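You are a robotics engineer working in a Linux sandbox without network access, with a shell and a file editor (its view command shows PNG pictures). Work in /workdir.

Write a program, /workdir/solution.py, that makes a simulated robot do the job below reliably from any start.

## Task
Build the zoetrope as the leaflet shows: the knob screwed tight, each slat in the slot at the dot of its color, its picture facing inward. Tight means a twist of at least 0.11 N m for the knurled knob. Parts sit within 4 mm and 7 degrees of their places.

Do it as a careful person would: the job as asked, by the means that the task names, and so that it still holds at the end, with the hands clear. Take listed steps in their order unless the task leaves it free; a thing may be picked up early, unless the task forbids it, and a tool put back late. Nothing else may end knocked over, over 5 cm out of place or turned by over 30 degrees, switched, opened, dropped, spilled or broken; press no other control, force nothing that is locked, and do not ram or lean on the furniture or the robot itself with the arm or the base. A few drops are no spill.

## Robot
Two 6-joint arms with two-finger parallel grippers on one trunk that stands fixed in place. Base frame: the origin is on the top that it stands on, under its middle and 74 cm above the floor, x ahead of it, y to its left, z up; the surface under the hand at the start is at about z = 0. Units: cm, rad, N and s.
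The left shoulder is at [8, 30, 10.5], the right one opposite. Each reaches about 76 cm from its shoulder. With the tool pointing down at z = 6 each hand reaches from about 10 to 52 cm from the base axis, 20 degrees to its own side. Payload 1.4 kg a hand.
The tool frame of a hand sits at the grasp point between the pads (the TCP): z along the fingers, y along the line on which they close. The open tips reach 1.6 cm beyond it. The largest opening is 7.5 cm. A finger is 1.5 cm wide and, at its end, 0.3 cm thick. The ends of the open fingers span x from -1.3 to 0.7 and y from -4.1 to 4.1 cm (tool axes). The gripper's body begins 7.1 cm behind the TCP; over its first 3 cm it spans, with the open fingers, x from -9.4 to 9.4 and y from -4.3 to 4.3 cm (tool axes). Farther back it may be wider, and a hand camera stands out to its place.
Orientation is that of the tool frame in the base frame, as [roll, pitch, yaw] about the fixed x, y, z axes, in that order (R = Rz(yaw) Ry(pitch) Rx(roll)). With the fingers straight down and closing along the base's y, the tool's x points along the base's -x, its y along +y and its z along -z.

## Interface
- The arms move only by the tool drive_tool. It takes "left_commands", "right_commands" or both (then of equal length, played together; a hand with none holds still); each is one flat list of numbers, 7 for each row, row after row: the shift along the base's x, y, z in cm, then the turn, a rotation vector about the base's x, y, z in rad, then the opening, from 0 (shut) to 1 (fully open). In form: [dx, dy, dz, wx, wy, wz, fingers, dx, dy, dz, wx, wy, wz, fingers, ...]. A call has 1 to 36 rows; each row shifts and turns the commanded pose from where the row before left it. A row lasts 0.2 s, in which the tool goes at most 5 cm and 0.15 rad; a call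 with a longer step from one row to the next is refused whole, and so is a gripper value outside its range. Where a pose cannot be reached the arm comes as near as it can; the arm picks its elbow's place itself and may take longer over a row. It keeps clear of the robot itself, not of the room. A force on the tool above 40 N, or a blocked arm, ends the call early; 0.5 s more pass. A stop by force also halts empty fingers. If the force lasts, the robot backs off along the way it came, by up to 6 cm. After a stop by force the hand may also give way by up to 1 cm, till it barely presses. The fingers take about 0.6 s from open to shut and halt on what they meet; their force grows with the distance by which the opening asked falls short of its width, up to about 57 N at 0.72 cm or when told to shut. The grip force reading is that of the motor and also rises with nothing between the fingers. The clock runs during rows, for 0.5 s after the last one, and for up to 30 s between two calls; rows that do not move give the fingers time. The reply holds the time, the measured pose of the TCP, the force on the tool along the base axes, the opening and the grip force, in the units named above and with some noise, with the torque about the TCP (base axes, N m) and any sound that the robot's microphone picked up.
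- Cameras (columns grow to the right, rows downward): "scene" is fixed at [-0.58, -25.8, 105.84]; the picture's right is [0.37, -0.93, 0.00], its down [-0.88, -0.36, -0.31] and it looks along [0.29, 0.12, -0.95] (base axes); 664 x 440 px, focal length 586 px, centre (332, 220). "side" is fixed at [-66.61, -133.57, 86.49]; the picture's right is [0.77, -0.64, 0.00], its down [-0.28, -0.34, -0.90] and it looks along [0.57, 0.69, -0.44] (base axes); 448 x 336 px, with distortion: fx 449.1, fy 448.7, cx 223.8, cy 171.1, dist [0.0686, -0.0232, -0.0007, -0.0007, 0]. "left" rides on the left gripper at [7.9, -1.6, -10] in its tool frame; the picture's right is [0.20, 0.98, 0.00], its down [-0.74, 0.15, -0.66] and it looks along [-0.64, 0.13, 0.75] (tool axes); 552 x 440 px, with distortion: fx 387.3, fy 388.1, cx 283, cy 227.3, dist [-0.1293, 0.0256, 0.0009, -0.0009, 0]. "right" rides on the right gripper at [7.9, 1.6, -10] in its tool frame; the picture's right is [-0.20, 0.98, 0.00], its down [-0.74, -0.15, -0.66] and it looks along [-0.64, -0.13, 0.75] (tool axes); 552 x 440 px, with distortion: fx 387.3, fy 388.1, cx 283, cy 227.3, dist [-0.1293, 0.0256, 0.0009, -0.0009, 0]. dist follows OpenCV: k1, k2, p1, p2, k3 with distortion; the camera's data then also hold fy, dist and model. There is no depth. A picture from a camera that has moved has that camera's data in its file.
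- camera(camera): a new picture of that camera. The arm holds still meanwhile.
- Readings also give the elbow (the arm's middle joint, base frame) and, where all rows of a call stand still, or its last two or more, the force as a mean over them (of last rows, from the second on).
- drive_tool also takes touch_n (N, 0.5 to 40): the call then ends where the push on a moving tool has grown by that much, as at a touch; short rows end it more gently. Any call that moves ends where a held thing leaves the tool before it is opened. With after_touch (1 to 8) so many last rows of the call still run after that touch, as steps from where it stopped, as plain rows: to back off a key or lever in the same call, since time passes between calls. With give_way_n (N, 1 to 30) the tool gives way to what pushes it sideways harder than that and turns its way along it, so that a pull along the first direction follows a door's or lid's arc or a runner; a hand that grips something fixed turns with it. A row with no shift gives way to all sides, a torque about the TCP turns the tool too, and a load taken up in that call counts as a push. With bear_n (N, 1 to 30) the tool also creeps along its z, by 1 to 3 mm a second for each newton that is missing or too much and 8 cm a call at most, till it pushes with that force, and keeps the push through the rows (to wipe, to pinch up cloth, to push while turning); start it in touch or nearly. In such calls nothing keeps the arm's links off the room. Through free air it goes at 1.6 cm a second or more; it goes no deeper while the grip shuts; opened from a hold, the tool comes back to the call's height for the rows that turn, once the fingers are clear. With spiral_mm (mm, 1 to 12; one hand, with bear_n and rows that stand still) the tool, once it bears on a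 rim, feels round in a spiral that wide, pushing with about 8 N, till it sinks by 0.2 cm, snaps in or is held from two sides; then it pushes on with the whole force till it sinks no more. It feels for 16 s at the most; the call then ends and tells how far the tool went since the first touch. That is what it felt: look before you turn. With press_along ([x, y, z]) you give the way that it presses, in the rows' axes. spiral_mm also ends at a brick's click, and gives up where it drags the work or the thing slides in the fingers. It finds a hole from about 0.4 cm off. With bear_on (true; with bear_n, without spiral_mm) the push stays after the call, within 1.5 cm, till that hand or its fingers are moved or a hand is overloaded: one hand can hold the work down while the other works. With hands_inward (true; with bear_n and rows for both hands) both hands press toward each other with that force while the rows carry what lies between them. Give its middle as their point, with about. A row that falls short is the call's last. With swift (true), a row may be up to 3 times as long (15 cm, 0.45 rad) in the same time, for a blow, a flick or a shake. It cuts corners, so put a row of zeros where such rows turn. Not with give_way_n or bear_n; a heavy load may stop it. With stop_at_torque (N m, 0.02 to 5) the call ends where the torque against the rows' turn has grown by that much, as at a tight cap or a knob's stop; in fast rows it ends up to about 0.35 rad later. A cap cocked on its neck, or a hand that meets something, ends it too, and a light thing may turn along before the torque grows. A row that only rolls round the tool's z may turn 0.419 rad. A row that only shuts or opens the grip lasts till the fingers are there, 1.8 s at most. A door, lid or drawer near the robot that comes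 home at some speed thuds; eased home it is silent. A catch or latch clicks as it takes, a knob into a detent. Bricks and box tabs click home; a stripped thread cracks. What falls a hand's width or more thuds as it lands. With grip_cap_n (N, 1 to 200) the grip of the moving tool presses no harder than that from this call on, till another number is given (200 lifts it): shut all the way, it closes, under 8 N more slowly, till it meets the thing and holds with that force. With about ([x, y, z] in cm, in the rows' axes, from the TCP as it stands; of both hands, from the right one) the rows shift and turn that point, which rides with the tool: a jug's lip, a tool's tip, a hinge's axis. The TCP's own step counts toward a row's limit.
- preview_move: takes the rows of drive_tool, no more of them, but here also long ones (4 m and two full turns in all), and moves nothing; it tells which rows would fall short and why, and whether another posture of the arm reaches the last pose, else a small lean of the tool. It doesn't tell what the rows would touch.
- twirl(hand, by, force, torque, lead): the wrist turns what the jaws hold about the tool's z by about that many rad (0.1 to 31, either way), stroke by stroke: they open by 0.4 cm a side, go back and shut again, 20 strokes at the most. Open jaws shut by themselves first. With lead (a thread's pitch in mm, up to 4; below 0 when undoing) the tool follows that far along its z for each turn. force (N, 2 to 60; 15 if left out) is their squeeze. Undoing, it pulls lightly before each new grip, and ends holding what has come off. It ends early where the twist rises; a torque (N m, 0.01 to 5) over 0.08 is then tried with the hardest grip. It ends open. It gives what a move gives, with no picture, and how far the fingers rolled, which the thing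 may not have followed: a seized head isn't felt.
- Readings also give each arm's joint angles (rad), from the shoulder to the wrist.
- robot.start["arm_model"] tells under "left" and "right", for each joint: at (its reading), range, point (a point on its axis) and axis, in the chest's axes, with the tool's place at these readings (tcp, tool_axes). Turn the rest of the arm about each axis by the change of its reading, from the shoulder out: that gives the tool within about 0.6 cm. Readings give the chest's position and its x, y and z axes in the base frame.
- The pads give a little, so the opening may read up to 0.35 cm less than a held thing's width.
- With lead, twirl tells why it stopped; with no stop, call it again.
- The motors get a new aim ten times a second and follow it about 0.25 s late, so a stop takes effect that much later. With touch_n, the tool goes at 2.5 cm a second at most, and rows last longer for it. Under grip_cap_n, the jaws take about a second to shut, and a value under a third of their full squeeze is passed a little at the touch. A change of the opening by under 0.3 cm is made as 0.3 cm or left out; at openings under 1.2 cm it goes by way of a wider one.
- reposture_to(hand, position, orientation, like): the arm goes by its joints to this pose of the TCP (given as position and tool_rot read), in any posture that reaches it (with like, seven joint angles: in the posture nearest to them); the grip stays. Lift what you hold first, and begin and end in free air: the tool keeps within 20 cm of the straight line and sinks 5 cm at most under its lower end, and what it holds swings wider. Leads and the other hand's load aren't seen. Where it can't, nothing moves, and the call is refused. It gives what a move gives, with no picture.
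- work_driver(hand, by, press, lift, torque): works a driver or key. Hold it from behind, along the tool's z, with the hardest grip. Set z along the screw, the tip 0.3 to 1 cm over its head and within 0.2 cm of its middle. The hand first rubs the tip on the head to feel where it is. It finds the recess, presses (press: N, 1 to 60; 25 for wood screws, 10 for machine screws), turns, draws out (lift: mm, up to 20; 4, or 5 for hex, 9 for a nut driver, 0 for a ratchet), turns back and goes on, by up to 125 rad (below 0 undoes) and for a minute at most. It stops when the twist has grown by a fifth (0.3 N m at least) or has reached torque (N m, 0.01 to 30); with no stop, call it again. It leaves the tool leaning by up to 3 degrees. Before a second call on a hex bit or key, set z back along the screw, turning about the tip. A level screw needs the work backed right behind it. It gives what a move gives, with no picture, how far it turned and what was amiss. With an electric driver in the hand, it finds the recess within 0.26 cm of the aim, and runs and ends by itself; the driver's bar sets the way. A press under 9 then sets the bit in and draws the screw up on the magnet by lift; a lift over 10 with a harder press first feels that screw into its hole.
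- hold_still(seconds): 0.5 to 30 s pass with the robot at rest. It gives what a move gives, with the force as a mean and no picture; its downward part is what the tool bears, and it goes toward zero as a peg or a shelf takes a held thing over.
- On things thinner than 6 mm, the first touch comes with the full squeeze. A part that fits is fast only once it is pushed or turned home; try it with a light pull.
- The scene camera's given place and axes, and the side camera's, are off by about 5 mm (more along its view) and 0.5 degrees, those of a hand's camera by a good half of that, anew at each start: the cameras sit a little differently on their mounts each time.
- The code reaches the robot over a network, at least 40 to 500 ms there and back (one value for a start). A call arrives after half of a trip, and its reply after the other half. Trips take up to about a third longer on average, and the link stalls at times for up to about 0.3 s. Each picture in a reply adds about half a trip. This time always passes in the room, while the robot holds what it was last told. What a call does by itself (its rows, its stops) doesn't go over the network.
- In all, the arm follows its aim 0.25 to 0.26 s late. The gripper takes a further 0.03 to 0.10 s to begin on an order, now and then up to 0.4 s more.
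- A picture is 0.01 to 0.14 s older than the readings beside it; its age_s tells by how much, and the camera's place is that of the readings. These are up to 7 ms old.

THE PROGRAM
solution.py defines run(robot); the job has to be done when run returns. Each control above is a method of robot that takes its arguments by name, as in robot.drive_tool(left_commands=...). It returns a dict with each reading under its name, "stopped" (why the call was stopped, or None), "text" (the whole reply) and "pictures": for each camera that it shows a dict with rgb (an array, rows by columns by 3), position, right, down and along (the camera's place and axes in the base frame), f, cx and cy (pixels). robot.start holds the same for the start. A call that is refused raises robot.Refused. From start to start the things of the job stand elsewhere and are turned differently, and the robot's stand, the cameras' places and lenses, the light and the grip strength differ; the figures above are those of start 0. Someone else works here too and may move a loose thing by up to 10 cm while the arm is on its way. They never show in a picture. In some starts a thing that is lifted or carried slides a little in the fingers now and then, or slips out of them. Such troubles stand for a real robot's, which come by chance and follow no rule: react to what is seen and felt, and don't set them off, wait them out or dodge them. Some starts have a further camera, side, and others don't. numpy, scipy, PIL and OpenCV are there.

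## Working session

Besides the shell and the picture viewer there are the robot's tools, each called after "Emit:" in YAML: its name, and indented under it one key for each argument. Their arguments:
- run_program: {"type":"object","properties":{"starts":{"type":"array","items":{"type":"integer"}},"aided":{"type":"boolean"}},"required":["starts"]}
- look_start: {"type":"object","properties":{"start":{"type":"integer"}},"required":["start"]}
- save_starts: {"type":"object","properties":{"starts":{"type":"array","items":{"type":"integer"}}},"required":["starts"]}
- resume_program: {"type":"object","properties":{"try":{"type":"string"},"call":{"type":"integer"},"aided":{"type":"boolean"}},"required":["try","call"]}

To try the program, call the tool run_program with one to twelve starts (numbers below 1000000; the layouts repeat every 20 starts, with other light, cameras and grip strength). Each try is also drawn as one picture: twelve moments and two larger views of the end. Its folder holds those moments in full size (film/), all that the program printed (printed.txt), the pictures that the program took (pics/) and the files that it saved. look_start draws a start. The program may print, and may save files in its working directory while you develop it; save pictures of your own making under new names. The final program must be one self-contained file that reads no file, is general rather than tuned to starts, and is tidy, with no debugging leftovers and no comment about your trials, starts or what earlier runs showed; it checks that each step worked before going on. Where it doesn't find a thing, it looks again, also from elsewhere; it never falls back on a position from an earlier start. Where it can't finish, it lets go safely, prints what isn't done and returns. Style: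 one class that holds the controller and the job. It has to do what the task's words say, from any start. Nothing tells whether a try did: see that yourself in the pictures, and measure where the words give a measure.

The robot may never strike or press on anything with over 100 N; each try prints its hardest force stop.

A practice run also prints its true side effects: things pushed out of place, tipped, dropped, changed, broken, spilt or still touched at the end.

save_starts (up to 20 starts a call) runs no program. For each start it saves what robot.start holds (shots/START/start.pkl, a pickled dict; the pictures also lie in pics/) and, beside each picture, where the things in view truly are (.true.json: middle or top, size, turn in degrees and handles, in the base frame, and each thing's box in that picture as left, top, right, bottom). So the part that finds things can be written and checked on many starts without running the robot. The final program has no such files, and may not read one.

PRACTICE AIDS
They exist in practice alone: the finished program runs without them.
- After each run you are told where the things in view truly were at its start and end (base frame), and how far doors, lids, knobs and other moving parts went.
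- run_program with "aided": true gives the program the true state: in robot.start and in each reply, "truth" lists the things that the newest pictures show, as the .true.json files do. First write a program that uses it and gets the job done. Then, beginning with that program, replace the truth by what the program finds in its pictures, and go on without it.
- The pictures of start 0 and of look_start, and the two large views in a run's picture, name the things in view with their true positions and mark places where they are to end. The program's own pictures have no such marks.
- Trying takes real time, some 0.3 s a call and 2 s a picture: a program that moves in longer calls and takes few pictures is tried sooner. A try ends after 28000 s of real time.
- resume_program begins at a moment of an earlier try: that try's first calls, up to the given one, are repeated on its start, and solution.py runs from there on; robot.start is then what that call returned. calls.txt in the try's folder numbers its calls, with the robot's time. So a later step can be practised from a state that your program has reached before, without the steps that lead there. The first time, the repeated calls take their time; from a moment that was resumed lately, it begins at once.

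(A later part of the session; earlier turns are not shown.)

```bash
cd /workdir && ls && wc -l src/*.py && cat build.sh ed.py lg.sh && cat src/a_core.py
```

```text
M.py
base.py
build.sh
data.py
draw.py
ed.py
fv.py
geo.py
kin.py
lg.sh
lib.py
model0.py
mont.py
pic.py
pics
runs
shots
solution.py
src
start0
t_brass.py
t_coarse.py
t_col.py
t_col2.py
t_col3.py
t_dims.py
t_disc.py
t_fing.py
t_fing2.py
t_foot.py
t_foot2.py
t_hole.py
t_id.py
t_ins.py
t_ins2.py
t_lie.py
t_r3.py
t_reach.py
t_reach2.py
t_seat.py
t_stat.py
t_tray.py
t_tray2.py
v
vis.py
x_a.py
x_reach.py
x_tip.py
x_truthsort.py
  418 src/a_core.py
  181 src/b_kit.py
  774 src/c_job.py
   86 src/z_dev.py
 1459 total
#!/bin/bash
# build.sh [upto] [extra.py]   |  build.sh final
cd /workdir
cat src/a_core.py src/b_kit.py src/c_job.py > solution.py
if [ "$1" != final ]; then
  echo "UPTO = ${1:-99}" >> solution.py
  if [ -n "$2" ]; then sed -e "/^#EXTRA/r $2" src/z_dev.py >> solution.py; else cat src/z_dev.py >> solution.py; fi
fi
python3 -c "import ast;ast.parse(open('/workdir/solution.py').read())"
def sub(p,pairs):
    s=open(p).read()
    for a,b in pairs:
        assert s.count(a)==1,(p,a,s.count(a)); s=s.replace(a,b)
    open(p,'w').write(s)
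def block(p,a,b,new):
    s=open(p).read(); i=s.index(a); j=s.index(b,i); open(p,'w').write(s[:i]+new+s[j:])
#!/bin/bash
# lg.sh RUN from [to]
sed -n "/===== .*$2/,/===== .*${3:-NEVER}/p" runs/$1*/log.txt | sed 's/\["stopped in row \([0-9]*\) (\w* hand): the force on the tool changed.*/TOUCH \1/' | cut -c1-${W:-210}
"""Builds the zoetrope: bearing, disc and knob with the right hand, then the slats with the left.

Lengths are in cm, angles in rad. A pose is a pair (point, rotation matrix) in the base frame.
Things are found by matching models of the kit's parts to the pictures: probes (pairs of points
with a known contrast) give a rough place, and the model's edges then give the exact one.
"""
from types import SimpleNamespace as Record

import cv2
import numpy as np
from scipy.optimize import linear_sum_assignment
from scipy.spatial import ConvexHull
from scipy.spatial.transform import Rotation

X, Y, Z = np.eye(3)
DEG = np.pi / 180
GREY = np.ones(3)
NONE = np.zeros(3)
BRASS = np.array([150.0, 120.0, 30.0])


# ---------------------------------------------------------------- geometry

def rot(vector):
    return Rotation.from_rotvec(vector).as_matrix()


def rotvec(matrix):
    return Rotation.from_matrix(matrix).as_rotvec()


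def unit(v):
    return v / (np.linalg.norm(v, axis=-1, keepdims=True) + 1e-12)


def wrap(angle):
    return (angle + np.pi) % (2 * np.pi) - np.pi


def bearing_of(v):
    return np.arctan2(v[1], v[0])


def at_height(point, z):
    return np.array([point[0], point[1], z])


def upright(point, yaw=0.0):
    return np.asarray(point, float), rot(yaw * Z)


def attitude(heading, lean=0.0):
    """Fingers down and leaning ahead by lean; the hand's camera looks along heading."""
    return rot(heading * Z) @ rot(-lean * Y) @ np.diag([-1.0, 1.0, -1.0])


def compose(a, b):
    return a[0] + a[1] @ b[0], a[1] @ b[1]


def invert(a):
    return -a[1].T @ a[0], a[1].T


def place(pose, points):
    return np.asarray(points) @ pose[1].T + pose[0]


def between(a, b, share):
    return a[0] + share * (b[0] - a[0]), rot(share * rotvec(b[1] @ a[1].T)) @ a[1]


def shifted(pose, shift):
    return pose[0] + shift, pose[1]


def spun(pose, angle):
    """The pose, turned about the vertical where it stands."""
    return pose[0], rot(angle * Z) @ pose[1]


def apart(a, b):
    """The distance between two poses as seen from above."""
    return np.linalg.norm((a[0] - b[0])[:2])


def swing(a, b):
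    """The smallest rotation that takes direction a to direction b."""
    axis = np.cross(a, b)
    return rot(unit(axis) * np.arctan2(np.linalg.norm(axis), a @ b))


def spokes(count):
    angles = (np.arange(count) + 0.5) * 2 * np.pi / count
    return np.c_[np.cos(angles), np.sin(angles), np.zeros(count)]


# ---------------------------------------------------------------- the arms' reach

def arm_geometry(description, chest):
    turning = np.linalg.norm(description["axis"], axis=1) > 0.5
    at, limits, points, axes = (np.array(description[key], float)[turning] for key in ("at", "range", "point", "axis"))
    tool = place(chest, description["tcp"]), chest[1] @ rot(rotvec(np.array(description["tool_axes"], float).T))
    return Record(at=at, limits=limits, points=place(chest, points), axes=unit(axes) @ chest[1].T, tool=tool)


def joint_angles(arm, pose):
    """The angles that give this pose, limits aside; None if the arm is too short for it."""
    angles = arm.at.copy()
    angles[0] += arm.axes[0, 2] * bearing_of(pose[0] - arm.points[0])
    for _ in range(40):
        link, axes, points = upright(NONE), [], []
        for axis, point, turn in zip(arm.axes, arm.points, rot(arm.axes * (angles - arm.at)[:, None])):
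            axes.append(link[1] @ axis)
            points.append(place(link, point))
            link = compose(link, (point - turn @ point, turn))
        tool = compose(link, arm.tool)
        error = np.r_[pose[0] - tool[0], 20 * rotvec(pose[1] @ tool[1].T)]
        if np.linalg.norm(error) < 0.02:
            return angles
        slopes = np.c_[np.cross(axes, tool[0] - np.array(points)), 20 * np.array(axes)]
        step = np.linalg.solve(slopes @ slopes.T + 0.5 * np.eye(6), slopes @ error)
        angles += step * min(1, 0.4 / np.abs(step).max())
        angles[2] = max(angles[2], 0.14)
    return None


def eased(arm, pose):
    """The pose, with the tool tipped away from the shoulder and rolled back as far as it takes to reach it."""
    axis = unit(np.cross(pose[0] - arm.points[0], Z))
    for tip in np.arange(0, 50, 2) * DEG:
        turn = rot(tip * axis) @ pose[1]
        angles = joint_angles(arm, (pose[0], turn))
        if angles is not None:
            excess = angles - np.clip(angles, arm.limits[:, 0] + 0.035, arm.limits[:, 1] - 0.035)
            if not excess[:5].any():
                return pose[0], turn @ rot(-excess[5] * Z)
    return pose


def strain(arm, pose):
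    """By what angle the tool has to be eased at this pose; infinite where that doesn't help."""
    point, turn = eased(arm, pose)
    return np.inf if joint_angles(arm, (point, turn)) is None else np.linalg.norm(rotvec(turn @ pose[1].T))


# ---------------------------------------------------------------- models
# An edge sample is five vectors: point, tangent, outward direction, the step in colour when
# going outward (zero: any), and a direction from which it has to be seen (zero: any).
# A probe is two points and the contrast from the first to the second. A solid is a set of planes.
# A profile is a turned shape, whose edges depend on the view: its corners, step in colour and pose.

def samples(*fields):
    return np.stack(np.broadcast_arrays(*[np.atleast_2d(f).astype(float) for f in fields]), 1)


def line(a, b, outward, step=NONE, facing=NONE, count=5):
    shares = np.linspace(0, 1, count + 2)[1:-1, None]
    return samples(a + shares * (b - a), unit(b - a), outward, unit(step), facing)


def circle(centre, radius, count, step=NONE, facing=(0, 0)):
    out = spokes(count)
    return samples(centre + radius * out, np.cross(Z, out), out, unit(step), facing[0] * out + facing[1] * Z)


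def hull(points):
    return np.unique(ConvexHull(points).equations.round(6), axis=0)


def block(half_x, half_y, z0, z1):
    return hull([[x, y, z] for x in (-half_x, half_x) for y in (-half_y, half_y) for z in (z0, z1)])


def post(radius, z0, z1):
    return hull(np.vstack([radius * spokes(12) + z * Z for z in (z0, z1)]))


def model(edges=(), solids=(), probes=(), profiles=()):
    return Record(edges=np.concatenate([np.zeros((0, 5, 3)), *edges]), solids=list(solids),
                  probes=np.concatenate([np.zeros((0, 3, 3)), *probes]), profiles=list(profiles))


def moved(part, pose):
    edges, probes = part.edges.copy(), part.probes.copy()
    edges[:, [0, 1, 2, 4]] = edges[:, [0, 1, 2, 4]] @ pose[1].T
    edges[:, 0] += pose[0]
    probes[:, :2] = place(pose, probes[:, :2])
    normals = [s[:, :3] @ pose[1].T for s in part.solids]
    return model([edges], [np.c_[n, s[:, 3] - n @ pose[0]] for n, s in zip(normals, part.solids)], [probes],
                 [(corners, step, compose(pose, frame)) for corners, step, frame in part.profiles])


def joined(*parts):
    return model([p.edges for p in parts], [s for p in parts for s in p.solids],
                 [p.probes for p in parts], [s for p in parts for s in p.profiles])


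def turned(corners, step):
    """A convex turned shape, given by its (radius, height) corners."""
    return np.asarray(corners, float), step, upright(NONE)


def outline(profile, step, frame, eye):
    """Edge samples along the silhouette of a turned shape."""
    eye = place(invert(frame), eye)
    along = np.diff(profile, axis=0)
    normals = np.vstack([[0, -1], unit(np.c_[along[:, 1], -along[:, 0]]), [0, 1]])
    found = []
    for (radius, z), below, above in zip(profile, normals, normals[1:]):
        ring = circle(z * Z, radius, int(16 + 14 * radius), step)
        sight = eye - ring[:, 0]
        sides = [((n[0] * ring[:, 2] + n[1] * Z) * sight).sum(1) for n in (below, above)]
        ring[:, 2] = unit((below + above)[0] * ring[:, 2] + (below + above)[1] * Z)
        found.append(ring[sides[0] * sides[1] < 0])
    for a, b, n in zip(profile, profile[1:], normals[1:]):
        reach = n[0] * np.hypot(*eye[:2])
        offset = n[0] * a[0] + n[1] * (a[1] - eye[2])
        if abs(offset) < reach:
            for side in (1, -1):
                out = rot((bearing_of(eye) + side * np.arccos(offset / reach)) * Z) @ X
                found.append(line(a[0] * out + a[1] * Z, b[0] * out + b[1] * Z, n[0] * out + n[1] * Z, step,
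                                  count=1 + int(3 * np.linalg.norm(b - a))))
    return moved(model(found), frame).edges


def hidden(eye, points, solids):
    """Which points lie behind one of the solids."""
    sight = points - eye
    near = 1 - 0.3 / np.linalg.norm(sight, axis=1)
    result = np.zeros(len(points), bool)
    for planes in solids:
        rate = sight @ planes[:, :3].T
        cut = -(planes[:, :3] @ eye + planes[:, 3] + 0.03) / np.where(np.abs(rate) < 1e-9, 1e-9, rate)
        enter = np.where(rate < 0, cut, 0).max(1)
        result |= (enter < np.where(rate < 0, np.inf, cut).min(1)) & (enter < near)
    return result


# ---------------------------------------------------------------- pictures

def tone(rgb):
    return np.log(np.asarray(rgb, np.float32) + 12)


def contrast(first, second):
    return tone(second) - tone(first)


def hue_step(colour):
    """The step from a colour to any grey, brightness aside."""
    return tone(colour).mean() - tone(colour)


def make_view(picture):
    u, _, v = np.linalg.svd(np.array([picture["right"], picture["down"], picture["along"]], float).T)
    rgb = np.asarray(picture["rgb"], np.float32)
    return Record(rgb=rgb, tone=tone(cv2.GaussianBlur(rgb, (0, 0), 0.8)), free=np.ones(rgb.shape[:2], np.float32),
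                  eye=np.array(picture["position"], float), axes=u @ v, pivot=None, solids=[],
                  focal=np.array([picture["f"], picture.get("fy", picture["f"])], float),
                  centre=np.array([picture["cx"], picture["cy"]], float),
                  dist=np.array(picture.get("dist", np.zeros(5)), float))


def mask_solids(view):
    """Marks the pixels that the view's own solids take up."""
    rows, columns = view.free.shape
    grid = np.stack(np.meshgrid(np.arange(1.5, columns, 4), np.arange(1.5, rows, 4)), -1)
    lens = np.c_[np.vstack([np.diag(view.focal), [0, 0]]), [*view.centre, 1]]
    rays = cv2.undistortPoints(grid.reshape(-1, 1, 2), lens, view.dist).reshape(-1, 2)
    covered = hidden(view.eye, view.eye + 30 * np.c_[rays, np.ones(len(rays))] @ view.axes.T, view.solids)
    covered = cv2.dilate(covered.reshape(grid.shape[:2]).astype(np.float32), np.ones((3, 3)))
    view.free = 1 - cv2.resize(covered, (columns, rows))


def project(view, points):
    q = (points - view.eye) @ view.axes
    depth = np.maximum(q[..., 2], 0.5)
    x, y = q[..., 0] / depth, q[..., 1] / depth
    k1, k2, p1, p2, k3 = view.dist
    r2 = np.minimum(x * x + y * y, 2.0)
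    gain = 1 + r2 * (k1 + r2 * (k2 + r2 * k3))
    return np.stack([x * gain + 2 * p1 * x * y + p2 * (r2 + 2 * x * x),
                     y * gain + 2 * p2 * x * y + p1 * (r2 + 2 * y * y)], -1) * view.focal + view.centre


def pixels(image, spots):
    grid = np.asarray(spots, np.float32).reshape(-1, spots.shape[-2], 2)
    values = cv2.remap(image, grid, None, cv2.INTER_LINEAR, borderMode=cv2.BORDER_REPLICATE)
    return values.reshape(spots.shape[:-1] + image.shape[2:])


def in_picture(view, spots, margin=2):
    size = np.array(view.free.shape[::-1]) - 1
    return np.all((spots >= margin) & (spots <= size - margin), axis=-1)


def likeness(seen, expected):
    """From 0 to 1: how well a contrast matches the expected one, by hue more than by brightness."""
    seen, expected = (c - 0.55 * c.mean(-1, keepdims=True) for c in (seen, expected))
    strength = np.linalg.norm(seen, axis=-1) / np.linalg.norm(expected, axis=-1)
    agreement = (unit(seen) * unit(expected)).sum(-1)
    return np.clip(2.5 * strength - 0.4, 0, 1) * np.clip((agreement - 0.7) / 0.25, 0, 1)


def probe_scores(view, probes, shifts):
    """The share of the probes in sight that match, for each shift."""
    if not len(probes):
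        return np.zeros(len(shifts))
    first, second = (project(view, probes[:, k] + shifts[:, None]) for k in (0, 1))
    in_sight = (in_picture(view, first) & in_picture(view, second)) * pixels(view.free, first) * pixels(view.free, second)
    match = likeness(pixels(view.tone, second) - pixels(view.tone, first), probes[:, 2])
    return (match * in_sight).sum(1) / (in_sight.sum(1) + 1 + 0.1 * len(probes))


def probes_in_sight(view, part, pose):
    local = place(invert(pose), view.eye)
    behind = hidden(local, part.probes[:, 0], part.solids) | hidden(local, part.probes[:, 1], part.solids)
    return moved(model(probes=[part.probes[~behind]]), pose).probes


def search(view, part, pose, reach, step, turns=(0.0,)):
    """The place near pose where the part's probes match best: (score, pose)."""
    ticks = [np.arange(-int(r / step), int(r / step) + 1) * step for r in np.broadcast_to(reach, 2)]
    shifts = np.stack(np.meshgrid(*ticks, 0.0), -1).reshape(-1, 3)
    found = []
    for turn in turns:
        scores = probe_scores(view, probes_in_sight(view, part, spun(pose, turn)), shifts)
        smooth = cv2.GaussianBlur(scores.reshape(len(ticks[1]), -1), (3, 3), 0.5).ravel()
        found.append((smooth.max(), shifted(spun(pose, turn), shifts[smooth.argmax()])))
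    return max(found, key=lambda result: result[0])


def edge_offsets(view, spots, normals, steps, reach):
    """How far along each normal the nearest matching edge lies, in pixels, and its strength.

    From afar only the expected step in colour counts; close by, any step that doesn't contradict it.
    """
    ticks = np.arange(-reach - 1.5, reach + 1.51, 0.5)
    strips = pixels(view.rgb, spots[:, None] + normals[:, None] * ticks[:, None])
    slope, tone_slope = ((s[:, 4:] - s[:, :-4] + s[:, 3:-1] - s[:, 1:-3]) / 1.5 for s in (strips, tone(strips)))
    ticks = ticks[3:-3]
    response = 100 * np.einsum("nsc,nc->ns", tone_slope, steps)
    if reach <= 4:
        response = np.linalg.norm(slope, axis=2) * (cv2.blur(response, (3, 1)) >= 0)
    before, here, after = response[:, :-2], response[:, 1:-1], response[:, 2:]
    peaks = (here >= before) & (here > after) & (here > 6)
    merit = np.where(peaks, np.sqrt(np.abs(here)) * np.exp(-0.5 * (ticks / reach) ** 2), 0)
    pick = np.arange(len(spots)), merit.argmax(1)
    fraction = 0.25 * (before - after)[pick] / np.minimum((before - 2 * here + after)[pick], -1e-6)
    found = peaks[pick]
    return np.where(found, ticks[pick[1]] + fraction, 0), np.where(found, here[pick], 0)


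def edges_in_sight(view, part, pose):
    """The part's visible edge samples, with their places and outward normals in the picture."""
    eye = place(invert(pose), view.eye)
    edges = np.concatenate([part.edges, *[outline(*shape, eye) for shape in part.profiles]])
    edges = edges[((eye - edges[:, 0]) * edges[:, 4]).sum(1) >= 0]
    edges = edges[~hidden(eye, edges[:, 0], part.solids) & ~hidden(view.eye, place(pose, edges[:, 0]), view.solids)]
    spots = project(view, place(pose, edges[:, 0]))
    tangents, outward = (project(view, place(pose, edges[:, 0] + 0.02 * edges[:, k])) - spots for k in (1, 2))
    normals = unit(tangents[:, ::-1] * [1, -1])
    normals *= np.sign((normals * outward).sum(1))[:, None]
    keep = in_picture(view, spots, 3)
    return edges[keep], spots[keep], normals[keep]


def fit(view, part, prior, spread, reaches, start=None, pivot=None):
    """Moves the part from its prior pose till its edges lie on those in the picture.

    spread is how far the prior may be off: three shifts, then three turns, along the part's own
    axes. The part spins about its origin, but it tilts about pivot if one is given.
    """
    centre = NONE if pivot is None else place(invert(prior), pivot)

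    def posed(x):
        tilt = rot([x[3], x[4], 0])
        return compose(prior, (centre + tilt @ (x[:3] - centre), tilt @ rot(x[5] * Z)))

    x = np.zeros(6)
    if start is not None:
        shift, turn = compose(invert(prior), start)
        tilt = swing(Z, turn[:, 2])
        x = np.r_[centre + tilt.T @ (shift - centre), rotvec(tilt)[:2], bearing_of((tilt.T @ turn)[:, 0])]
    stiffness = information = np.diag(1 / np.asarray(spread, float) ** 2)
    good = weights = np.zeros(1)
    for reach in reaches:
        edges, spots, normals = edges_in_sight(view, part, posed(x))
        if len(edges) < 4:
            good = weights = np.zeros(1)
            break
        offsets, strengths = edge_offsets(view, spots, normals, edges[:, 3], reach)
        slopes = np.stack([((project(view, place(posed(x + 1e-4 * e), edges[:, 0])) - spots) * normals).sum(1) / 1e-4
                           for e in np.eye(6)], 1)
        change = np.zeros(6)
        for scale in np.geomspace(0.6 * reach + 1, max(0.7, 0.2 * reach), 6):
            weights = np.minimum(strengths / 25, 1) / (1 + ((offsets - slopes @ change) / scale) ** 2) ** 2
            information = slopes.T @ (slopes * weights[:, None]) + stiffness
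            change = np.linalg.solve(information, slopes.T @ (weights * offsets) - stiffness @ x)
        x = x + change
        good = (np.abs(offsets - slopes @ change) < 1.2) & (strengths > 0)
    return Record(pose=posed(x), share=good.mean(), count=int(good.sum()),
                  merit=weights.sum() - 0.5 * x @ stiffness @ x, doubt=np.sqrt(np.diag(np.linalg.inv(information))))


def best(results):
    return max(results, key=lambda result: result.merit)


def brass_only(view):
    """The view with everything brass-coloured painted in one flat colour, and the rest in grey."""
    hue = view.tone - np.median(view.tone[view.free > 0][::7], axis=0)
    yellow = (hue[..., 0] + hue[..., 1]) / 2 - hue[..., 2]
    orange = np.abs(hue[..., 0] - hue[..., 1] - 0.15 * yellow) - 0.2 * yellow
    share = (np.clip((yellow - 0.2) / 0.25, 0, 1) * np.clip(2 - orange / 0.1, 0, 1))[..., None]
    rgb = (share * BRASS + (1 - share) * 120).astype(np.float32)
    return Record(**{**vars(view), "rgb": rgb, "tone": tone(rgb)})
```

```bash
cd /workdir && cat src/b_kit.py
```

```text
# ---------------------------------------------------------------- the kit

COLOURS = {"red": (155, 52, 50), "orange": (180, 97, 40), "yellow": (150, 126, 40), "green": (55, 112, 52),
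           "teal": (42, 120, 120), "blue": (48, 73, 140), "purple": (96, 64, 124), "pink": (155, 96, 116),
           "brown": (88, 60, 46), "white": (180, 182, 188)}
SLOT_ANGLE = {colour: -36 * DEG * k for k, colour in enumerate(COLOURS)}
LEAFLET_ORDER = ("orange", "red", "white", "brown", "pink", "yellow", "purple", "blue", "teal", "green")
DARK, TRAY_GREY = 55 * GREY, 130 * GREY

TRAY_FLOOR = 0.4
COLLAR_TOP, SPINDLE_TIP = 3.5, 9.2
BEARING_HEIGHT, PLATE_THICKNESS, HUB_TOP = 1.42, 0.57, 2.4
MOUNTED_PLATE = COLLAR_TOP + BEARING_HEIGHT + PLATE_THICKNESS
BRASS_RADIUS, BRASS_MIDDLE = 1.3, 0.72
KNOB_SEAT, THREAD_START = 8.0, 8.65
SLOT_RADIUS, SOCKET_HEIGHT = 6.853, 1.27
SLAT_LENGTH, SLAT_HALF_WIDTH, SLAT_HALF_THICKNESS, TONGUE_HALF_WIDTH = 10.0, 1.9, 0.2, 1.25
TRAY_SOCKETS = [np.array([6.6 * (row - 1.5), 7.0 * (column - 1), 0.0]) for row, column in
                ((0, 0), (0, 1), (0, 2), (1, 0), (1, 1), (1, 2), (2, 1), (2, 2), (3, 0), (3, 2))]
TRAY_HALF_WIDTH = 12.5


def probe_ring(inner, outer, count, step):
    """Probes from one circle to another, each given as (radius, height)."""
    return samples(inner[0] * spokes(count) + inner[1] * Z, outer[0] * spokes(count) + outer[1] * Z, step)


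def finger_model(opening):
    corners = np.array([[0.89, 2.34, -5.52], [0.78, 0.69, -1.3], [0.71, 0.23, 1.58],
                        [0.56, 0, 1.56], [-0.6, 0, 1.54], [-4.25, 0, -3.52]])
    root = [[0.9, 0, -1.3], [2, 0, -6], [2, 2.6, -7.5], [-4.5, 0, -7.5], [-4.5, 2.6, -7.5]]
    edges, solids, probes = [], [moved(model(solids=[block(3.2, 5.0, -9, -6.6)]), upright(-1.2 * X)).solids[0]], []
    for side in (1, -1):
        a, b, c, d, e, f = corners * [1, side, 1] + side * opening / 2 * Y
        solids += [hull([b, c, d, e, f]), hull([a, b, f, *(root * np.array([1, side, 1]) + side * opening / 2 * Y)])]
        own = [line(0.7 * a + 0.3 * b, b, side * Y, GREY, count=10), line(b, c, side * Y, GREY, count=10),
               line(c, d, Z, GREY, count=2), line(d, e, -side * Y, GREY, count=4),
               line(e, 0.3 * e + 0.7 * f, -side * Y, GREY, count=12)]
        edges += own
        probes += [samples(s[:, 0] - gap * s[:, 2], s[:, 0] + gap * s[:, 2], contrast(DARK, TRAY_GREY))
                   for s in own for gap in (0.08, 0.2)]
    return model(edges, solids, probes)


def foot_model():
    body = [(6, 0), (6, 1.1), (1.4, 2.8)]
    return model([circle(COLLAR_TOP * Z, 1.4, 30), circle(2.8 * Z, 1.4, 30, facing=(1, 0))],
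                 [post(1.4, 2, COLLAR_TOP), post(0.42, 3, 8), post(0.32, 8, SPINDLE_TIP)],
                 [probe_ring(inner, (7.2, 0.6), 16, contrast(DARK, TRAY_GREY)) for inner in ((5.0, 1.3), (2.8, 2.2))],
                 [turned(body, GREY), turned([(0.405, 3.8), (0.405, 7.92)], NONE),
                  turned([(0.3, 8.2), (0.3, 9.08), (0.23, SPINDLE_TIP)], NONE)])


def brass_model(edges, profile):
    height = profile[-1][1]
    probes = [probe_ring((0.75, height * share), (2.2, 0.7), 8, hue_step(BRASS)) for share in (0.4, 0.8)]
    return model(edges, [], probes, [turned(profile, hue_step(BRASS))])


def bearing_model():
    top = 1.47
    return brass_model([circle(top * Z, 0.525, 24, facing=(0, 1))], [(1.23, 0), (1.285, 0.055), (1.285, top - 0.055), (1.23, top)])


def shows_hole(view, top):
    """Whether there is a hole at the top of a brass part, as in the bearing or in a knob that stands on its head."""
    middle, ring = (np.median(pixels(view.tone, project(view, top + radius * spokes(12))).mean(1)) for radius in (0.2, 0.9))
    return middle < ring - 0.16


def knob_model():
    dome = [(1.31 * np.cos(a), 1.33 + 0.7 * np.sin(a)) for a in np.array([0, 25, 45, 65, 80]) * DEG]
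    return brass_model([circle(1.33 * Z, 1.3, 30, facing=(1, 0))], [(1.31, 0), *dome])


def tipped_model(part, hole, tilt):
    """A brass part that rests on its side or its head, tipped toward x; the origin is under its middle."""
    underside = model([circle(NONE, radius, count, facing=(0, -1)) for radius, count in ((hole, 12), (1.27, 24))])
    return moved(joined(part, underside), compose((BRASS_RADIUS * Z, rot(tilt * Y)), upright(-BRASS_MIDDLE * Z)))


def standing_slat(sway=0.7):
    """The room that a slat takes up in its socket, where its top may sway so far."""
    return model(solids=[hull([[x * (SLAT_HALF_THICKNESS + off), y * SLAT_HALF_WIDTH, z] for x in (1, -1) for y in (1, -1)
                               for off, z in ((0.0, SOCKET_HEIGHT), (sway, SLAT_LENGTH))])])


def slat_model():
    """Origin under the tongue; the picture faces -x."""
    t, w, tongue, shoulder = SLAT_HALF_THICKNESS, SLAT_HALF_WIDTH, TONGUE_HALF_WIDTH, SOCKET_HEIGHT + 0.05
    edges = []
    for s in (1, -1):
        for u in (1, -1):
            edges += [line(np.array([s * t, u * w, shoulder]), np.array([s * t, u * w, SLAT_LENGTH]), s * X + u * Y, count=20),
                      line(np.array([s * t, u * tongue, 0]), np.array([s * t, u * tongue, shoulder]), s * X + u * Y, count=4)]
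        edges += [line(np.array([-t, s * y, z]), np.array([t, s * y, z]), s * Y + up * Z, facing=s * Y, count=4)
                  for y, z, up in ((w, SLAT_LENGTH, 1), (w, shoulder, -1), (tongue, 0, -1))]
    return model(edges, [block(t, w, shoulder, SLAT_LENGTH), block(t, tongue, 0, shoulder)])


def colour_match(view, pose, grey, neighbours):
    """For each way that the slat at this pose may lean, how well each colour fits it."""
    t, w = SLAT_HALF_THICKNESS, SLAT_HALF_WIDTH
    paint = np.concatenate([samples([[0, y, SLAT_LENGTH] for y in np.linspace(-1.5, 1.5, 5)], Z),
                            *[samples([[0, s * w, z] for z in np.linspace(2, 9.6, 9)], s * Y) for s in (1, -1)],
                            *[samples([[s * t, y, z] for y in (-1.3, 1.3) for z in (7.9, 8.6, 9.3)], s * X) for s in (1, -1)]])
    expected = contrast(TRAY_GREY, list(COLOURS.values()))
    scores = []
    for lean in np.linspace(-7, 7, 29) * DEG:
        leaning = compose(pose, (NONE, rot(lean * Y)))
        points = place(leaning, paint[:, 0])
        spots = project(view, points)
        seen = (unit(view.eye - points) * (paint[:, 1] @ leaning[1].T)).sum(1) > 0.2
        seen &= in_picture(view, spots) & ~hidden(view.eye, points, view.solids + neighbours)
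        error = (pixels(view.tone, spots) - grey)[seen, None] - expected
        error -= 0.7 * error.mean(2, keepdims=True)
        scores.append(np.exp(-(error ** 2).sum(2) / 0.08).sum(0) / (seen.sum() + 3))
    return np.array(scores)


def tray_model(filled):
    """The slats' tray, known by its dark sockets; filled lists those that hold a slat."""
    w, l, h = 0.61, 1.7, SOCKET_HEIGHT
    edges = []
    for s in (1, -1):
        for z, up in ((h, 1), (0, -1)):
            edges += [line(np.array([s * w, -l, z]), np.array([s * w, l, z]), s * X + up * Z, GREY, -up * s * X),
                      line(np.array([-w, s * l, z]), np.array([w, s * l, z]), s * Y + up * Z, GREY, -up * s * Y, 3)]
        edges += [line(np.array([s * w, u * l, 0]), np.array([s * w, u * l, h]), s * X + u * Y, GREY, count=2)
                  for u in (1, -1)]
    step = contrast(45 * GREY, TRAY_GREY)
    probes = [samples([s * 0.4, u, 1.1], [s * 2.0, u, 0], step) for s in (1, -1) for u in (1, -1)]
    probes += [samples([0, u * 1.5, 1.0], [0, u * 3.1, 0], step) for u in (1, -1)]
    socket = model(edges, [block(w, l, 0, h)], probes)
    return joined(*[moved(joined(socket, standing_slat()) if k in filled else socket, upright(spot))
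                    for k, spot in enumerate(TRAY_SOCKETS)])


def slot_pose(colour):
    """Where the slat of this colour stands on the disc."""
    turn = rot(SLOT_ANGLE[colour] * Z)
    return SLOT_RADIUS * turn[:, 0], turn


def disc_outline():
    """The disc as a dark round thing, however it is turned."""
    return model(probes=[probe_ring(inner, (9.2, 0.4), 20, contrast(DARK, TRAY_GREY)) for inner in ((7.0, 0.5), (3.2, 0))])


def sector_model(colour, filled):
    """A slot of the disc with its dot, and its slat if it is filled."""
    w, l, h, t = 0.578, 1.667, SOCKET_HEIGHT, SLAT_HALF_THICKNESS + 0.02
    dot = (4.938 - SLOT_RADIUS) * X
    step = contrast(COLOURS[colour], DARK)
    edges, probes = [circle(dot, 0.752, 20, step)], [samples(dot, dot + 1.3 * np.array([Y, -Y, -X]), step)]
    for s in (1, -1):
        edges.append(line(np.array([-w, s * l, h]), np.array([w, s * l, h]), s * Y, count=3))
        if filled:
            edges.append(line(np.array([s * t, -l, h]), np.array([s * t, l, h]), -Z, step, s * X, 7))
            edges += [line(np.array([u * t, s * SLAT_HALF_WIDTH, h]), np.array([u * t, s * SLAT_HALF_WIDTH, 4]), s * Y,
                           facing=u * X, count=3) for u in (1, -1)]
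            probes += [samples([s * t, y, h + 0.45], [s * w, y, 0.7], step) for y in (-0.8, 0.8)]
        else:
            edges.append(line(np.array([s * w, -l, h]), np.array([s * w, l, h]), s * X, count=7))
    return model(edges, [block(w, l, 0, h)] + standing_slat(0.3).solids * filled, probes)


def disc_model(filled=(), with_knob=False):
    """Origin on the plate's top; x points to the red dot."""
    solids = [post(1.7, 0, HUB_TOP), post(8.1, -PLATE_THICKNESS, -0.05)] + [post(1.4, HUB_TOP, HUB_TOP + 2.2)] * with_knob
    body = model([circle(HUB_TOP * Z, 1.67, 30)], solids, profiles=[turned([(8, -PLATE_THICKNESS), (8, 0)], GREY)])
    return joined(body, *[moved(sector_model(colour, colour in filled), slot_pose(colour)) for colour in COLOURS])


def turn_by_dots(view, part, pose):
    """The disc's slots are all alike: the further turn, by whole slots, that its colours clearly ask for."""
    turns = [rot(angle * Z) for angle in SLOT_ANGLE.values()]
    scores = [probe_scores(view, probes_in_sight(view, part, (pose[0], pose[1] @ turn)), NONE[None])[0] for turn in turns]
    return turns[np.argmax(scores) if max(scores) > max(0.58, scores[0] + 0.2) else 0]
```

```bash
cd /workdir && sed -n 1,400p src/c_job.py
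```

```text
# ---------------------------------------------------------------- the job

WORK_X = 20.0
CARRY_HEIGHT, RIGHT_CLEAR, LEFT_CLEAR, SLAT_CLEAR = 6.2, 13.0, 18.0, 20.5
SLAT_GRIP = np.array([0, 0.2, 8.4]), attitude(-90 * DEG, 21 * DEG)
KNOB_TORQUE = 0.16
TIP_LEAN = 37 * DEG
WORK_AZIMUTH, DRAG_RANGE = 50 * DEG, (10 * DEG, 84 * DEG)
ATTEMPTS = 5

# How far a pose may be off, as three shifts and three turns.
HELD_ROUND = np.array([0.2, 0.2, 0.5, 0.03, 0.03, 0.05])
HELD_SLAT = np.array([0.1, 0.1, 0.8, 0.015, 0.02, 0.01])


class Mishap(Exception):
    """A step did not work, but may if it is tried again."""


class Zoetrope:
    def __init__(self, robot):
        self.robot = robot
        self.left, self.right = self.hands = self.new_hand("left", LEFT_CLEAR), self.new_hand("right", RIGHT_CLEAR)
        self.note(robot.start)
        self.foot = self.new_thing("foot", foot_model(), 0.0, 0.81)
        self.bearing = self.new_thing("bearing", bearing_model(), TRAY_FLOOR, 2.55, brass=True)
        self.knob = self.new_thing("knob", knob_model(), TRAY_FLOOR, 2.55, brass=True)
        self.disc = self.new_thing("disc", disc_model(), TRAY_FLOOR + PLATE_THICKNESS, 3.35, shape=disc_outline(),
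                                   turns=np.arange(-180, 180, 6) * DEG)
        self.tray = self.new_thing("slat tray", tray_model(range(10)), TRAY_FLOOR, turns=np.arange(-9, 10, 4.5) * DEG)
        self.slat = self.new_thing("slat", slat_model(), TRAY_FLOOR, 0.4)
        self.sockets = {}
        self.grey = tone(TRAY_GREY)
        self.in_tray = list(COLOURS)
        self.seated = []

    def new_hand(self, name, clear):
        """A hand's error is the turn and the rise that take its readings to the truth."""
        start = self.robot.start
        chest = np.array(start["chest position"], float), rot(rotvec(np.array(start["chest axes"], float).T))
        view = make_view(start["pictures"][name])
        mount = compose(invert(self.read_pose(start, name)), (view.eye, view.axes))
        return Record(name=name, arm=arm_geometry(start["arm_model"][name], chest), read_mount=mount, mount=mount,
                      error=(np.eye(3), 0.0), known_errors=[], opening=1.0, load=None, clear=clear)

    @staticmethod
    def new_thing(name, part, height, width=None, brass=False, shape=None, turns=(0.0,)):
        return Record(name=name, part=part, height=height, width=width, brass=brass, shape=shape, turns=turns,
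                      pose=None, home=None, released=False, tipped=None)

    def tipped_form(self, thing, tilt):
        """A brass part as it rests on its side or head."""
        part = tipped_model(thing.part, 0.53 if thing is self.bearing else 0.33, tilt)
        return self.new_thing(thing.name, part, TRAY_FLOOR, thing.width, True, turns=np.arange(0, 360, 30) * DEG)

    # ------------------------------------------------------------ moving

    @staticmethod
    def read_pose(reply, name):
        return np.array(reply[name + "_position"], float), Rotation.from_euler("xyz", reply[name + "_tool_rot"]).as_matrix()

    def note(self, reply):
        for hand in self.hands:
            hand.read = self.read_pose(reply, hand.name)
            hand.gap = reply[hand.name + "_opening"]
        return reply

    @staticmethod
    def tool(hand):
        return hand.read[0] + hand.error[1] * Z, hand.error[0] @ hand.read[1]

    @staticmethod
    def as_read(hand, pose):
        return pose[0] - hand.error[1] * Z, hand.error[0].T @ pose[1]

    def drive(self, hand, rows, **options):
        """Plays rows of shift and turn; tells why they were stopped, if they were."""
        for first in range(0, len(rows), 36):
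            numbers = [float(n) for row in rows[first:first + 36] for n in (*row, hand.opening)]
            reply = self.note(self.robot.drive_tool(**{hand.name + "_commands": numbers}, **options))
            if reply["stopped"] or "out of reach" in reply["text"]:
                return reply["stopped"] or "out of reach"
        return None

    def move(self, hand, *goals, step=2.5, **options):
        """Takes the tool through the goals in straight lines."""
        rows = []
        start = last = hand.read
        for goal in [self.as_read(hand, goal) for goal in goals]:
            count = 1 + int(max(np.linalg.norm(goal[0] - start[0]) / step, np.linalg.norm(rotvec(goal[1] @ start[1].T)) / 0.1))
            for k in range(count):
                pose = eased(hand.arm, between(start, goal, (k + 1) / count))
                row = np.r_[pose[0] - last[0], rotvec(pose[1] @ last[1].T)]
                pieces = 1 + int(np.linalg.norm(row[3:]) / 0.14)
                rows += [row / pieces] * pieces
                last = pose
            start = goal
        return self.drive(hand, rows, **options)

    def reaches(self, hand, goal):
        """Whether the tool gets to this very pose, within the joints' limits and clear of the robot."""
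        point, turn = self.as_read(hand, goal)
        if strain(hand.arm, (point, turn)) > 0.01:
            return False
        row = [*(point - hand.read[0]), *rotvec(turn @ hand.read[1].T), hand.opening]
        return "fall short" not in self.robot.preview_move(**{hand.name + "_commands": [float(n) for n in row]})["text"]

    def go(self, hand, *goals, **options):
        """A move that is meant to touch nothing."""
        stop = self.move(hand, *goals, **options)
        if hand.load:
            self.check_hold(hand)
        if stop:
            raise Mishap(f"the {hand.name} hand was stopped: {stop}")

    def rise(self, hand, height, **options):
        point, turn = self.tool(hand)
        if point[2] < height - 0.3:
            self.go(hand, (at_height(point, height), turn), **options)

    def travel(self, hand, goal, height=None):
        """Up to a clear height, across (well away from the shoulder), and down to the goal."""
        self.recall(hand, goal)
        start, base = self.tool(hand), hand.arm.points[0]
        way = [start, goal]
        middle = between(start, goal, 0.5)
        if apart(middle, [base]) < min(16, apart(start, [base]) - 0.5, apart(goal, [base]) - 0.5):
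            way.insert(1, (base + 18 * unit(at_height(middle[0] - base, 0)), middle[1]))
        heights = [start[0][2], 0, goal[0][2]] if len(way) == 3 else [start[0][2], goal[0][2]]
        way = [(at_height(point, max(height or hand.clear, z)), turn) for (point, turn), z in zip(way, heights)]
        self.go(hand, *(way if apart(start, goal) > 1.5 else []), goal)

    def fingers(self, hand, gap, **options):
        hand.opening = gap / 7.5
        self.drive(hand, [np.zeros(6)] * 3, **options)

    @staticmethod
    def feels(hand, thing):
        return max(thing.width - 0.45, 0.4 * thing.width) < hand.gap < thing.width + 0.3

    def grasp(self, hand, thing, **options):
        self.fingers(hand, 0, **options)
        if not self.feels(hand, thing):
            raise Mishap(f"the {hand.name} hand missed the {thing.name}")

    def take(self, hand, thing, pose, put_back):
        self.grasp(hand, thing)
        grip = compose(invert(self.tool(hand)), pose)
        hand.load = Record(thing=thing, first_grip=grip, grip=grip, put_back=put_back)

    def held(self, hand):
        return compose(self.tool(hand), hand.load.grip)

    def check_hold(self, hand):
        thing = hand.load.thing
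        if not self.feels(hand, thing):
            hand.load, thing.released = None, True
            raise Mishap(f"the {thing.name} slipped out of the {hand.name} hand")

    def release(self, hand):
        """Opens a little and goes straight up."""
        hand.load = None
        if hand.opening == 0:
            self.fingers(hand, hand.gap + 1.8, grip_cap_n=200)
        self.rise(hand, hand.clear)

    def downward(self, point):
        """The right tool's attitude over a point, turned so that its camera clears the shoulder."""
        return attitude(bearing_of(point - self.right.arm.points[0]) - 35 * DEG)

    def over(self, thing, height, back=0.0):
        turn = self.downward(thing.pose[0])
        return at_height(thing.pose[0], height) + back * turn[:, 0], turn

    def park(self, hand):
        side = 1 if hand is self.left else -1
        self.travel(hand, (hand.arm.points[0] * [1, 1, 0] + [24, side * 16, 19], attitude(side * 20 * DEG, 10 * DEG)), 19)

    # ------------------------------------------------------------ seeing

    def picture(self, camera):
        return make_view(self.robot.camera(camera=camera)["pictures"][camera])

    def look(self, hand):
        view = self.picture(hand.name)
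        hand.read = compose((view.eye, view.axes), invert(hand.read_mount))
        view.doubt = self.recall(hand, hand.read)
        self.aim_view(hand, view)
        if hand.load:
            self.follow_load(hand, view)
        mask_solids(view)
        return view

    def aim_view(self, hand, view):
        tool = self.tool(hand)
        view.eye, view.axes = compose(tool, hand.mount)
        view.pivot = tool[0]
        view.solids = moved(finger_model(hand.gap), tool).solids

    def follow_load(self, hand, view):
        """Finds where the held part is now, for it may have slid in the fingers."""
        thing = hand.load.thing
        prior = compose(self.tool(hand), hand.load.first_grip)
        spread = HELD_SLAT if thing is self.slat else HELD_ROUND
        if thing.brass:
            starts = [fit(brass_only(view), thing.part, prior, spread, (20, 14, 10, 6, 5)).pose]
        else:
            starts = [shifted(prior, -slide * prior[1][:, 2]) for slide in np.arange(0, 1.6, 0.3)]
        found = best(fit(view, thing.part, prior, spread, (4, 3, 2, 2), start) for start in starts)
        if found.share > 0.5:
            hand.load.grip = compose(invert(self.tool(hand)), found.pose)
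        view.solids += moved(model(solids=[post(1.4, 0, 2)]) if thing.brass else thing.part, self.held(hand)).solids

    def calibrate(self, hand):
        """Finds where the camera truly sits, from the fingers' outline against what passes behind them."""
        brightest = make_view(self.robot.start["pictures"][hand.name]).rgb
        part = finger_model(hand.gap)
        part.solids = part.solids[1:]
        for shift in (NONE, -6 * X, 6 * Y, -6 * Y + 4 * X):
            if shift.any():
                self.go(hand, shifted(self.tool(hand), shift))
            view = self.picture(hand.name)
            view.rgb = brightest = np.where((view.rgb.sum(2) > brightest.sum(2))[..., None], view.rgb, brightest)
            view.tone = tone(cv2.GaussianBlur(view.rgb, (0, 0), 0.8))
            view.eye, view.axes = hand.read_mount
            start = max((search(view, part, upright(z * Z), 0.9, 0.06) for z in np.arange(-0.8, 0.81, 0.1)),
                        key=lambda found: found[0])[1]
            found = fit(view, part, upright(NONE), [0.3] * 3 + [0.005] * 3, (5, 3, 2), start)
            if found.share > 0.8:
                hand.mount = compose(invert(found.pose), hand.read_mount)
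                return
        raise Mishap(f"the {hand.name} camera doesn't see its fingers clearly")

    @staticmethod
    def rough_place(view, thing, around, reach):
        """The best match of the thing's probes near a pose: (score, pose)."""
        if thing.shape is None:
            return search(view, thing.part, around, reach, 0.35, thing.turns)
        return search(view, thing.part, search(view, thing.shape, around, reach, 0.5)[1], 1.3, 0.3, thing.turns)

    @staticmethod
    def exact_place(view, thing, rough):
        if thing.brass:
            flat, spread = brass_only(view), [1, 1, 0.25, 0.02, 0.02, 0.3]
            priors = [spun(rough, turn) for turn in thing.turns]
            return best(fit(view, thing.part, prior, spread, (2, 2), fit(flat, thing.part, prior, spread, (16, 10, 6, 5)).pose)
                        for prior in priors)
        spread = [0.7, 0.7, 12 * view.doubt, view.doubt, view.doubt, 0.04]
        ahead = unit(at_height(rough[0] - view.eye, 0))
        tilts = view.doubt * np.array([NONE, ahead, -ahead, np.cross(Z, ahead), np.cross(ahead, Z)])
        point, turn = best(fit(view, thing.part, rough, spread, (14, 12, 10, 6, 5), (rough[0], rot(tilt) @ rough[1]), view.pivot)
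                           for tilt in tilts).pose
        starts = [rough] + [(point, rot(tilt) @ turn) for tilt in (*0.4 * tilts, *0.8 * tilts[3:])]
        return best(fit(view, thing.part, rough, spread, (4, 3, 2, 2), start, view.pivot) for start in starts)

    def sight(self, hand, thing, view, reach=2.5):
        """Finds the thing near where it was, in the hand's picture. Large things also show the hand's error."""
        found = self.exact_place(view, thing, thing.pose)
        if found.share < 0.7 or found.count < 10:
            again = self.exact_place(view, thing, self.rough_place(view, thing, thing.pose, reach)[1])
            found = max(found, again, key=lambda result: result.share)
            if found.share < 0.55 or found.count < 25:
                return False
        point, turn = found.pose
        if thing is self.disc:
            turn = turn @ turn_by_dots(view, thing.part, found.pose)
        if not thing.brass:
            tilt = swing(turn[:, 2], Z)
            point, turn = view.pivot + tilt @ (point - view.pivot), tilt @ turn
            hand.error = tilt @ hand.error[0], hand.error[1] + thing.height - point[2]
            hand.known_errors.append((place(hand.read, hand.mount[0]), hand.error, found.doubt[3:5].max()))
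            point = at_height(point, thing.height)
            self.aim_view(hand, view)
        thing.pose = upright(point, bearing_of(turn[:, 0]))
        return True

    def watch(self, hand, thing):
        view = self.look(hand)
        if not self.sight(hand, thing, view):
            raise Mishap(f"the {thing.name} is not where it was")
        return view

    @staticmethod
    def recall(hand, pose):
        """Takes the error that is best known for a pose like this one; tells by what angle it may be off."""
        eye, least = place(pose, hand.mount[0]), np.inf
        for where, error, doubt in hand.known_errors:
            doubt += 0.003 + 0.0018 * np.linalg.norm(eye - where)
            if doubt < least:
                hand.error, least = error, doubt
        return min(least, 0.06)

    def candidates(self, views, hand, thing):
        """Likely places of the thing within the hand's reach, best first."""
        base = hand.arm.points[0]
        tiles = [upright([base[0] + x, base[1] + y, thing.height]) for x in (9, 21, 33) for y in range(-30, 31, 12)]
        found = [self.rough_place(view, thing, tile, 6.2) for view in views for tile in tiles]
        return [pose for score, pose in sorted(found, key=lambda result: -result[0])
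                if score > 0.33 and 10 < apart(pose, [base]) < 48]

    def viewpoint(self, hand, thing, aside=0.0):
        if thing is self.tray:
            return compose(thing.pose, (np.array([aside, 11.0, 17.0]), attitude(-90 * DEG - aside * 1.6 * DEG, 8 * DEG)))
        if hand is self.left:
            return compose(upright(thing.pose[0], WORK_AZIMUTH), (np.array([2.0, -1.0, 14.0]), attitude(-90 * DEG, 15 * DEG)))
        return self.over(thing, RIGHT_CLEAR, back=2.0)

    def surveys(self, hand):
        """Pictures of the hand's side of the table, from one place after another."""
        base = hand.arm.points[0]
        inward = 1 if hand is self.right else -1
        yield self.look(hand), self.picture("scene")
        for azimuth in np.array([35, 0, -35, 65]) * inward * DEG:
            point = at_height(base + rot(azimuth * Z) @ (22 * X), 20)
            self.travel(hand, (point, attitude(azimuth - 20 * DEG, 10 * DEG)), 20)
            yield self.look(hand), self.picture("scene")

    def confirm(self, hand, thing):
        """Goes to see whether the thing is where it is thought to be."""
        viewpoint = self.viewpoint(hand, thing)
        if strain(hand.arm, viewpoint) > 25 * DEG:
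            return False
        self.travel(hand, viewpoint)
        view = self.look(hand)
        if thing.brass and thing.released:
            thing.tipped = self.seen_tipped(view, thing)
            if thing.tipped:
                return True
        if not self.sight(hand, thing, view, 3.5):
            return False
        if thing is self.bearing and not shows_hole(view, thing.pose[0] + BEARING_HEIGHT * Z):
            self.knob.pose = thing.pose
            return False
        return True

    def seen_tipped(self, view, thing):
        """The form in which the picture shows a fallen brass part, unless that is upright."""
        rough = self.rough_place(view, thing, upright(at_height(thing.pose[0], TRAY_FLOOR)), 3.5)[1]
        forms = [thing, self.tipped_form(thing, 90 * DEG)]
        if thing is self.knob:
            on_head = self.tipped_form(thing, 180 * DEG)
            if shows_hole(view, self.exact_place(view, on_head, rough).pose[0] + 2 * Z):
                forms[0] = on_head
        found, form = max(((self.exact_place(view, form, rough), form) for form in forms), key=lambda pair: pair[0].share)
        if form is thing or found.share < 0.65:
            return None
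        form.pose = upright(found.pose[0], bearing_of(found.pose[1][:, 0]))
        return form

    def find(self, hand, thing):
        """Brings the hand to where its camera sees the thing, searching for it if need be."""
        if thing.pose is not None and self.confirm(hand, thing):
            return
        tried = []
        for views in self.surveys(hand):
            enough = len(tried) + 3
            for pose in self.candidates(views, hand, thing):
                if len(tried) < enough and all(apart(pose, other) > 3 for other in tried):
                    thing.pose = pose
                    if self.confirm(hand, thing):
                        return
                    tried.append(pose)
        raise Mishap(f"the {thing.name} was not found")

    def home_in(self, hand, thing, stance, tolerance, **options):
        """Goes to a stance that depends on the thing's pose, till the picture shows the tool there."""
        for _ in range(5):
            self.go(hand, stance(), **options)
            self.watch(hand, thing)
            if apart(self.tool(hand), stance()) < tolerance:
                return
        if apart(self.tool(hand), stance()) > tolerance + 0.3:
            raise Mishap(f"the {hand.name} hand doesn't get to the {thing.name}")

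    # ------------------------------------------------------------ foot, bearing, disc and knob

    def prepare(self):
        for hand in self.hands:
            self.park(hand)
            self.calibrate(hand)

    def pick(self, thing, height):
        """Takes a round thing with the right hand, the tool on its axis."""
        hand = self.right
        hand.opening = max(thing.width + 2.2, 4.0) / 7.5
        self.find(hand, thing)
        for _ in range(4):
            if thing.tipped:
                self.set_upright(thing)
                self.find(hand, thing)
        if thing.tipped:
            raise Mishap(f"the {thing.name} doesn't stand up")
        self.home_in(hand, thing, lambda: self.over(thing, (SPINDLE_TIP if thing is self.foot else height) + 2.5), 0.4)
        if thing.brass and thing.pose[0][2] < TRAY_FLOOR / 3:
            height -= 0.3
        self.home_in(hand, thing, lambda: self.over(thing, height), 0.12, touch_n=12)
        source = thing.pose
        thing.home = thing.home or source
```

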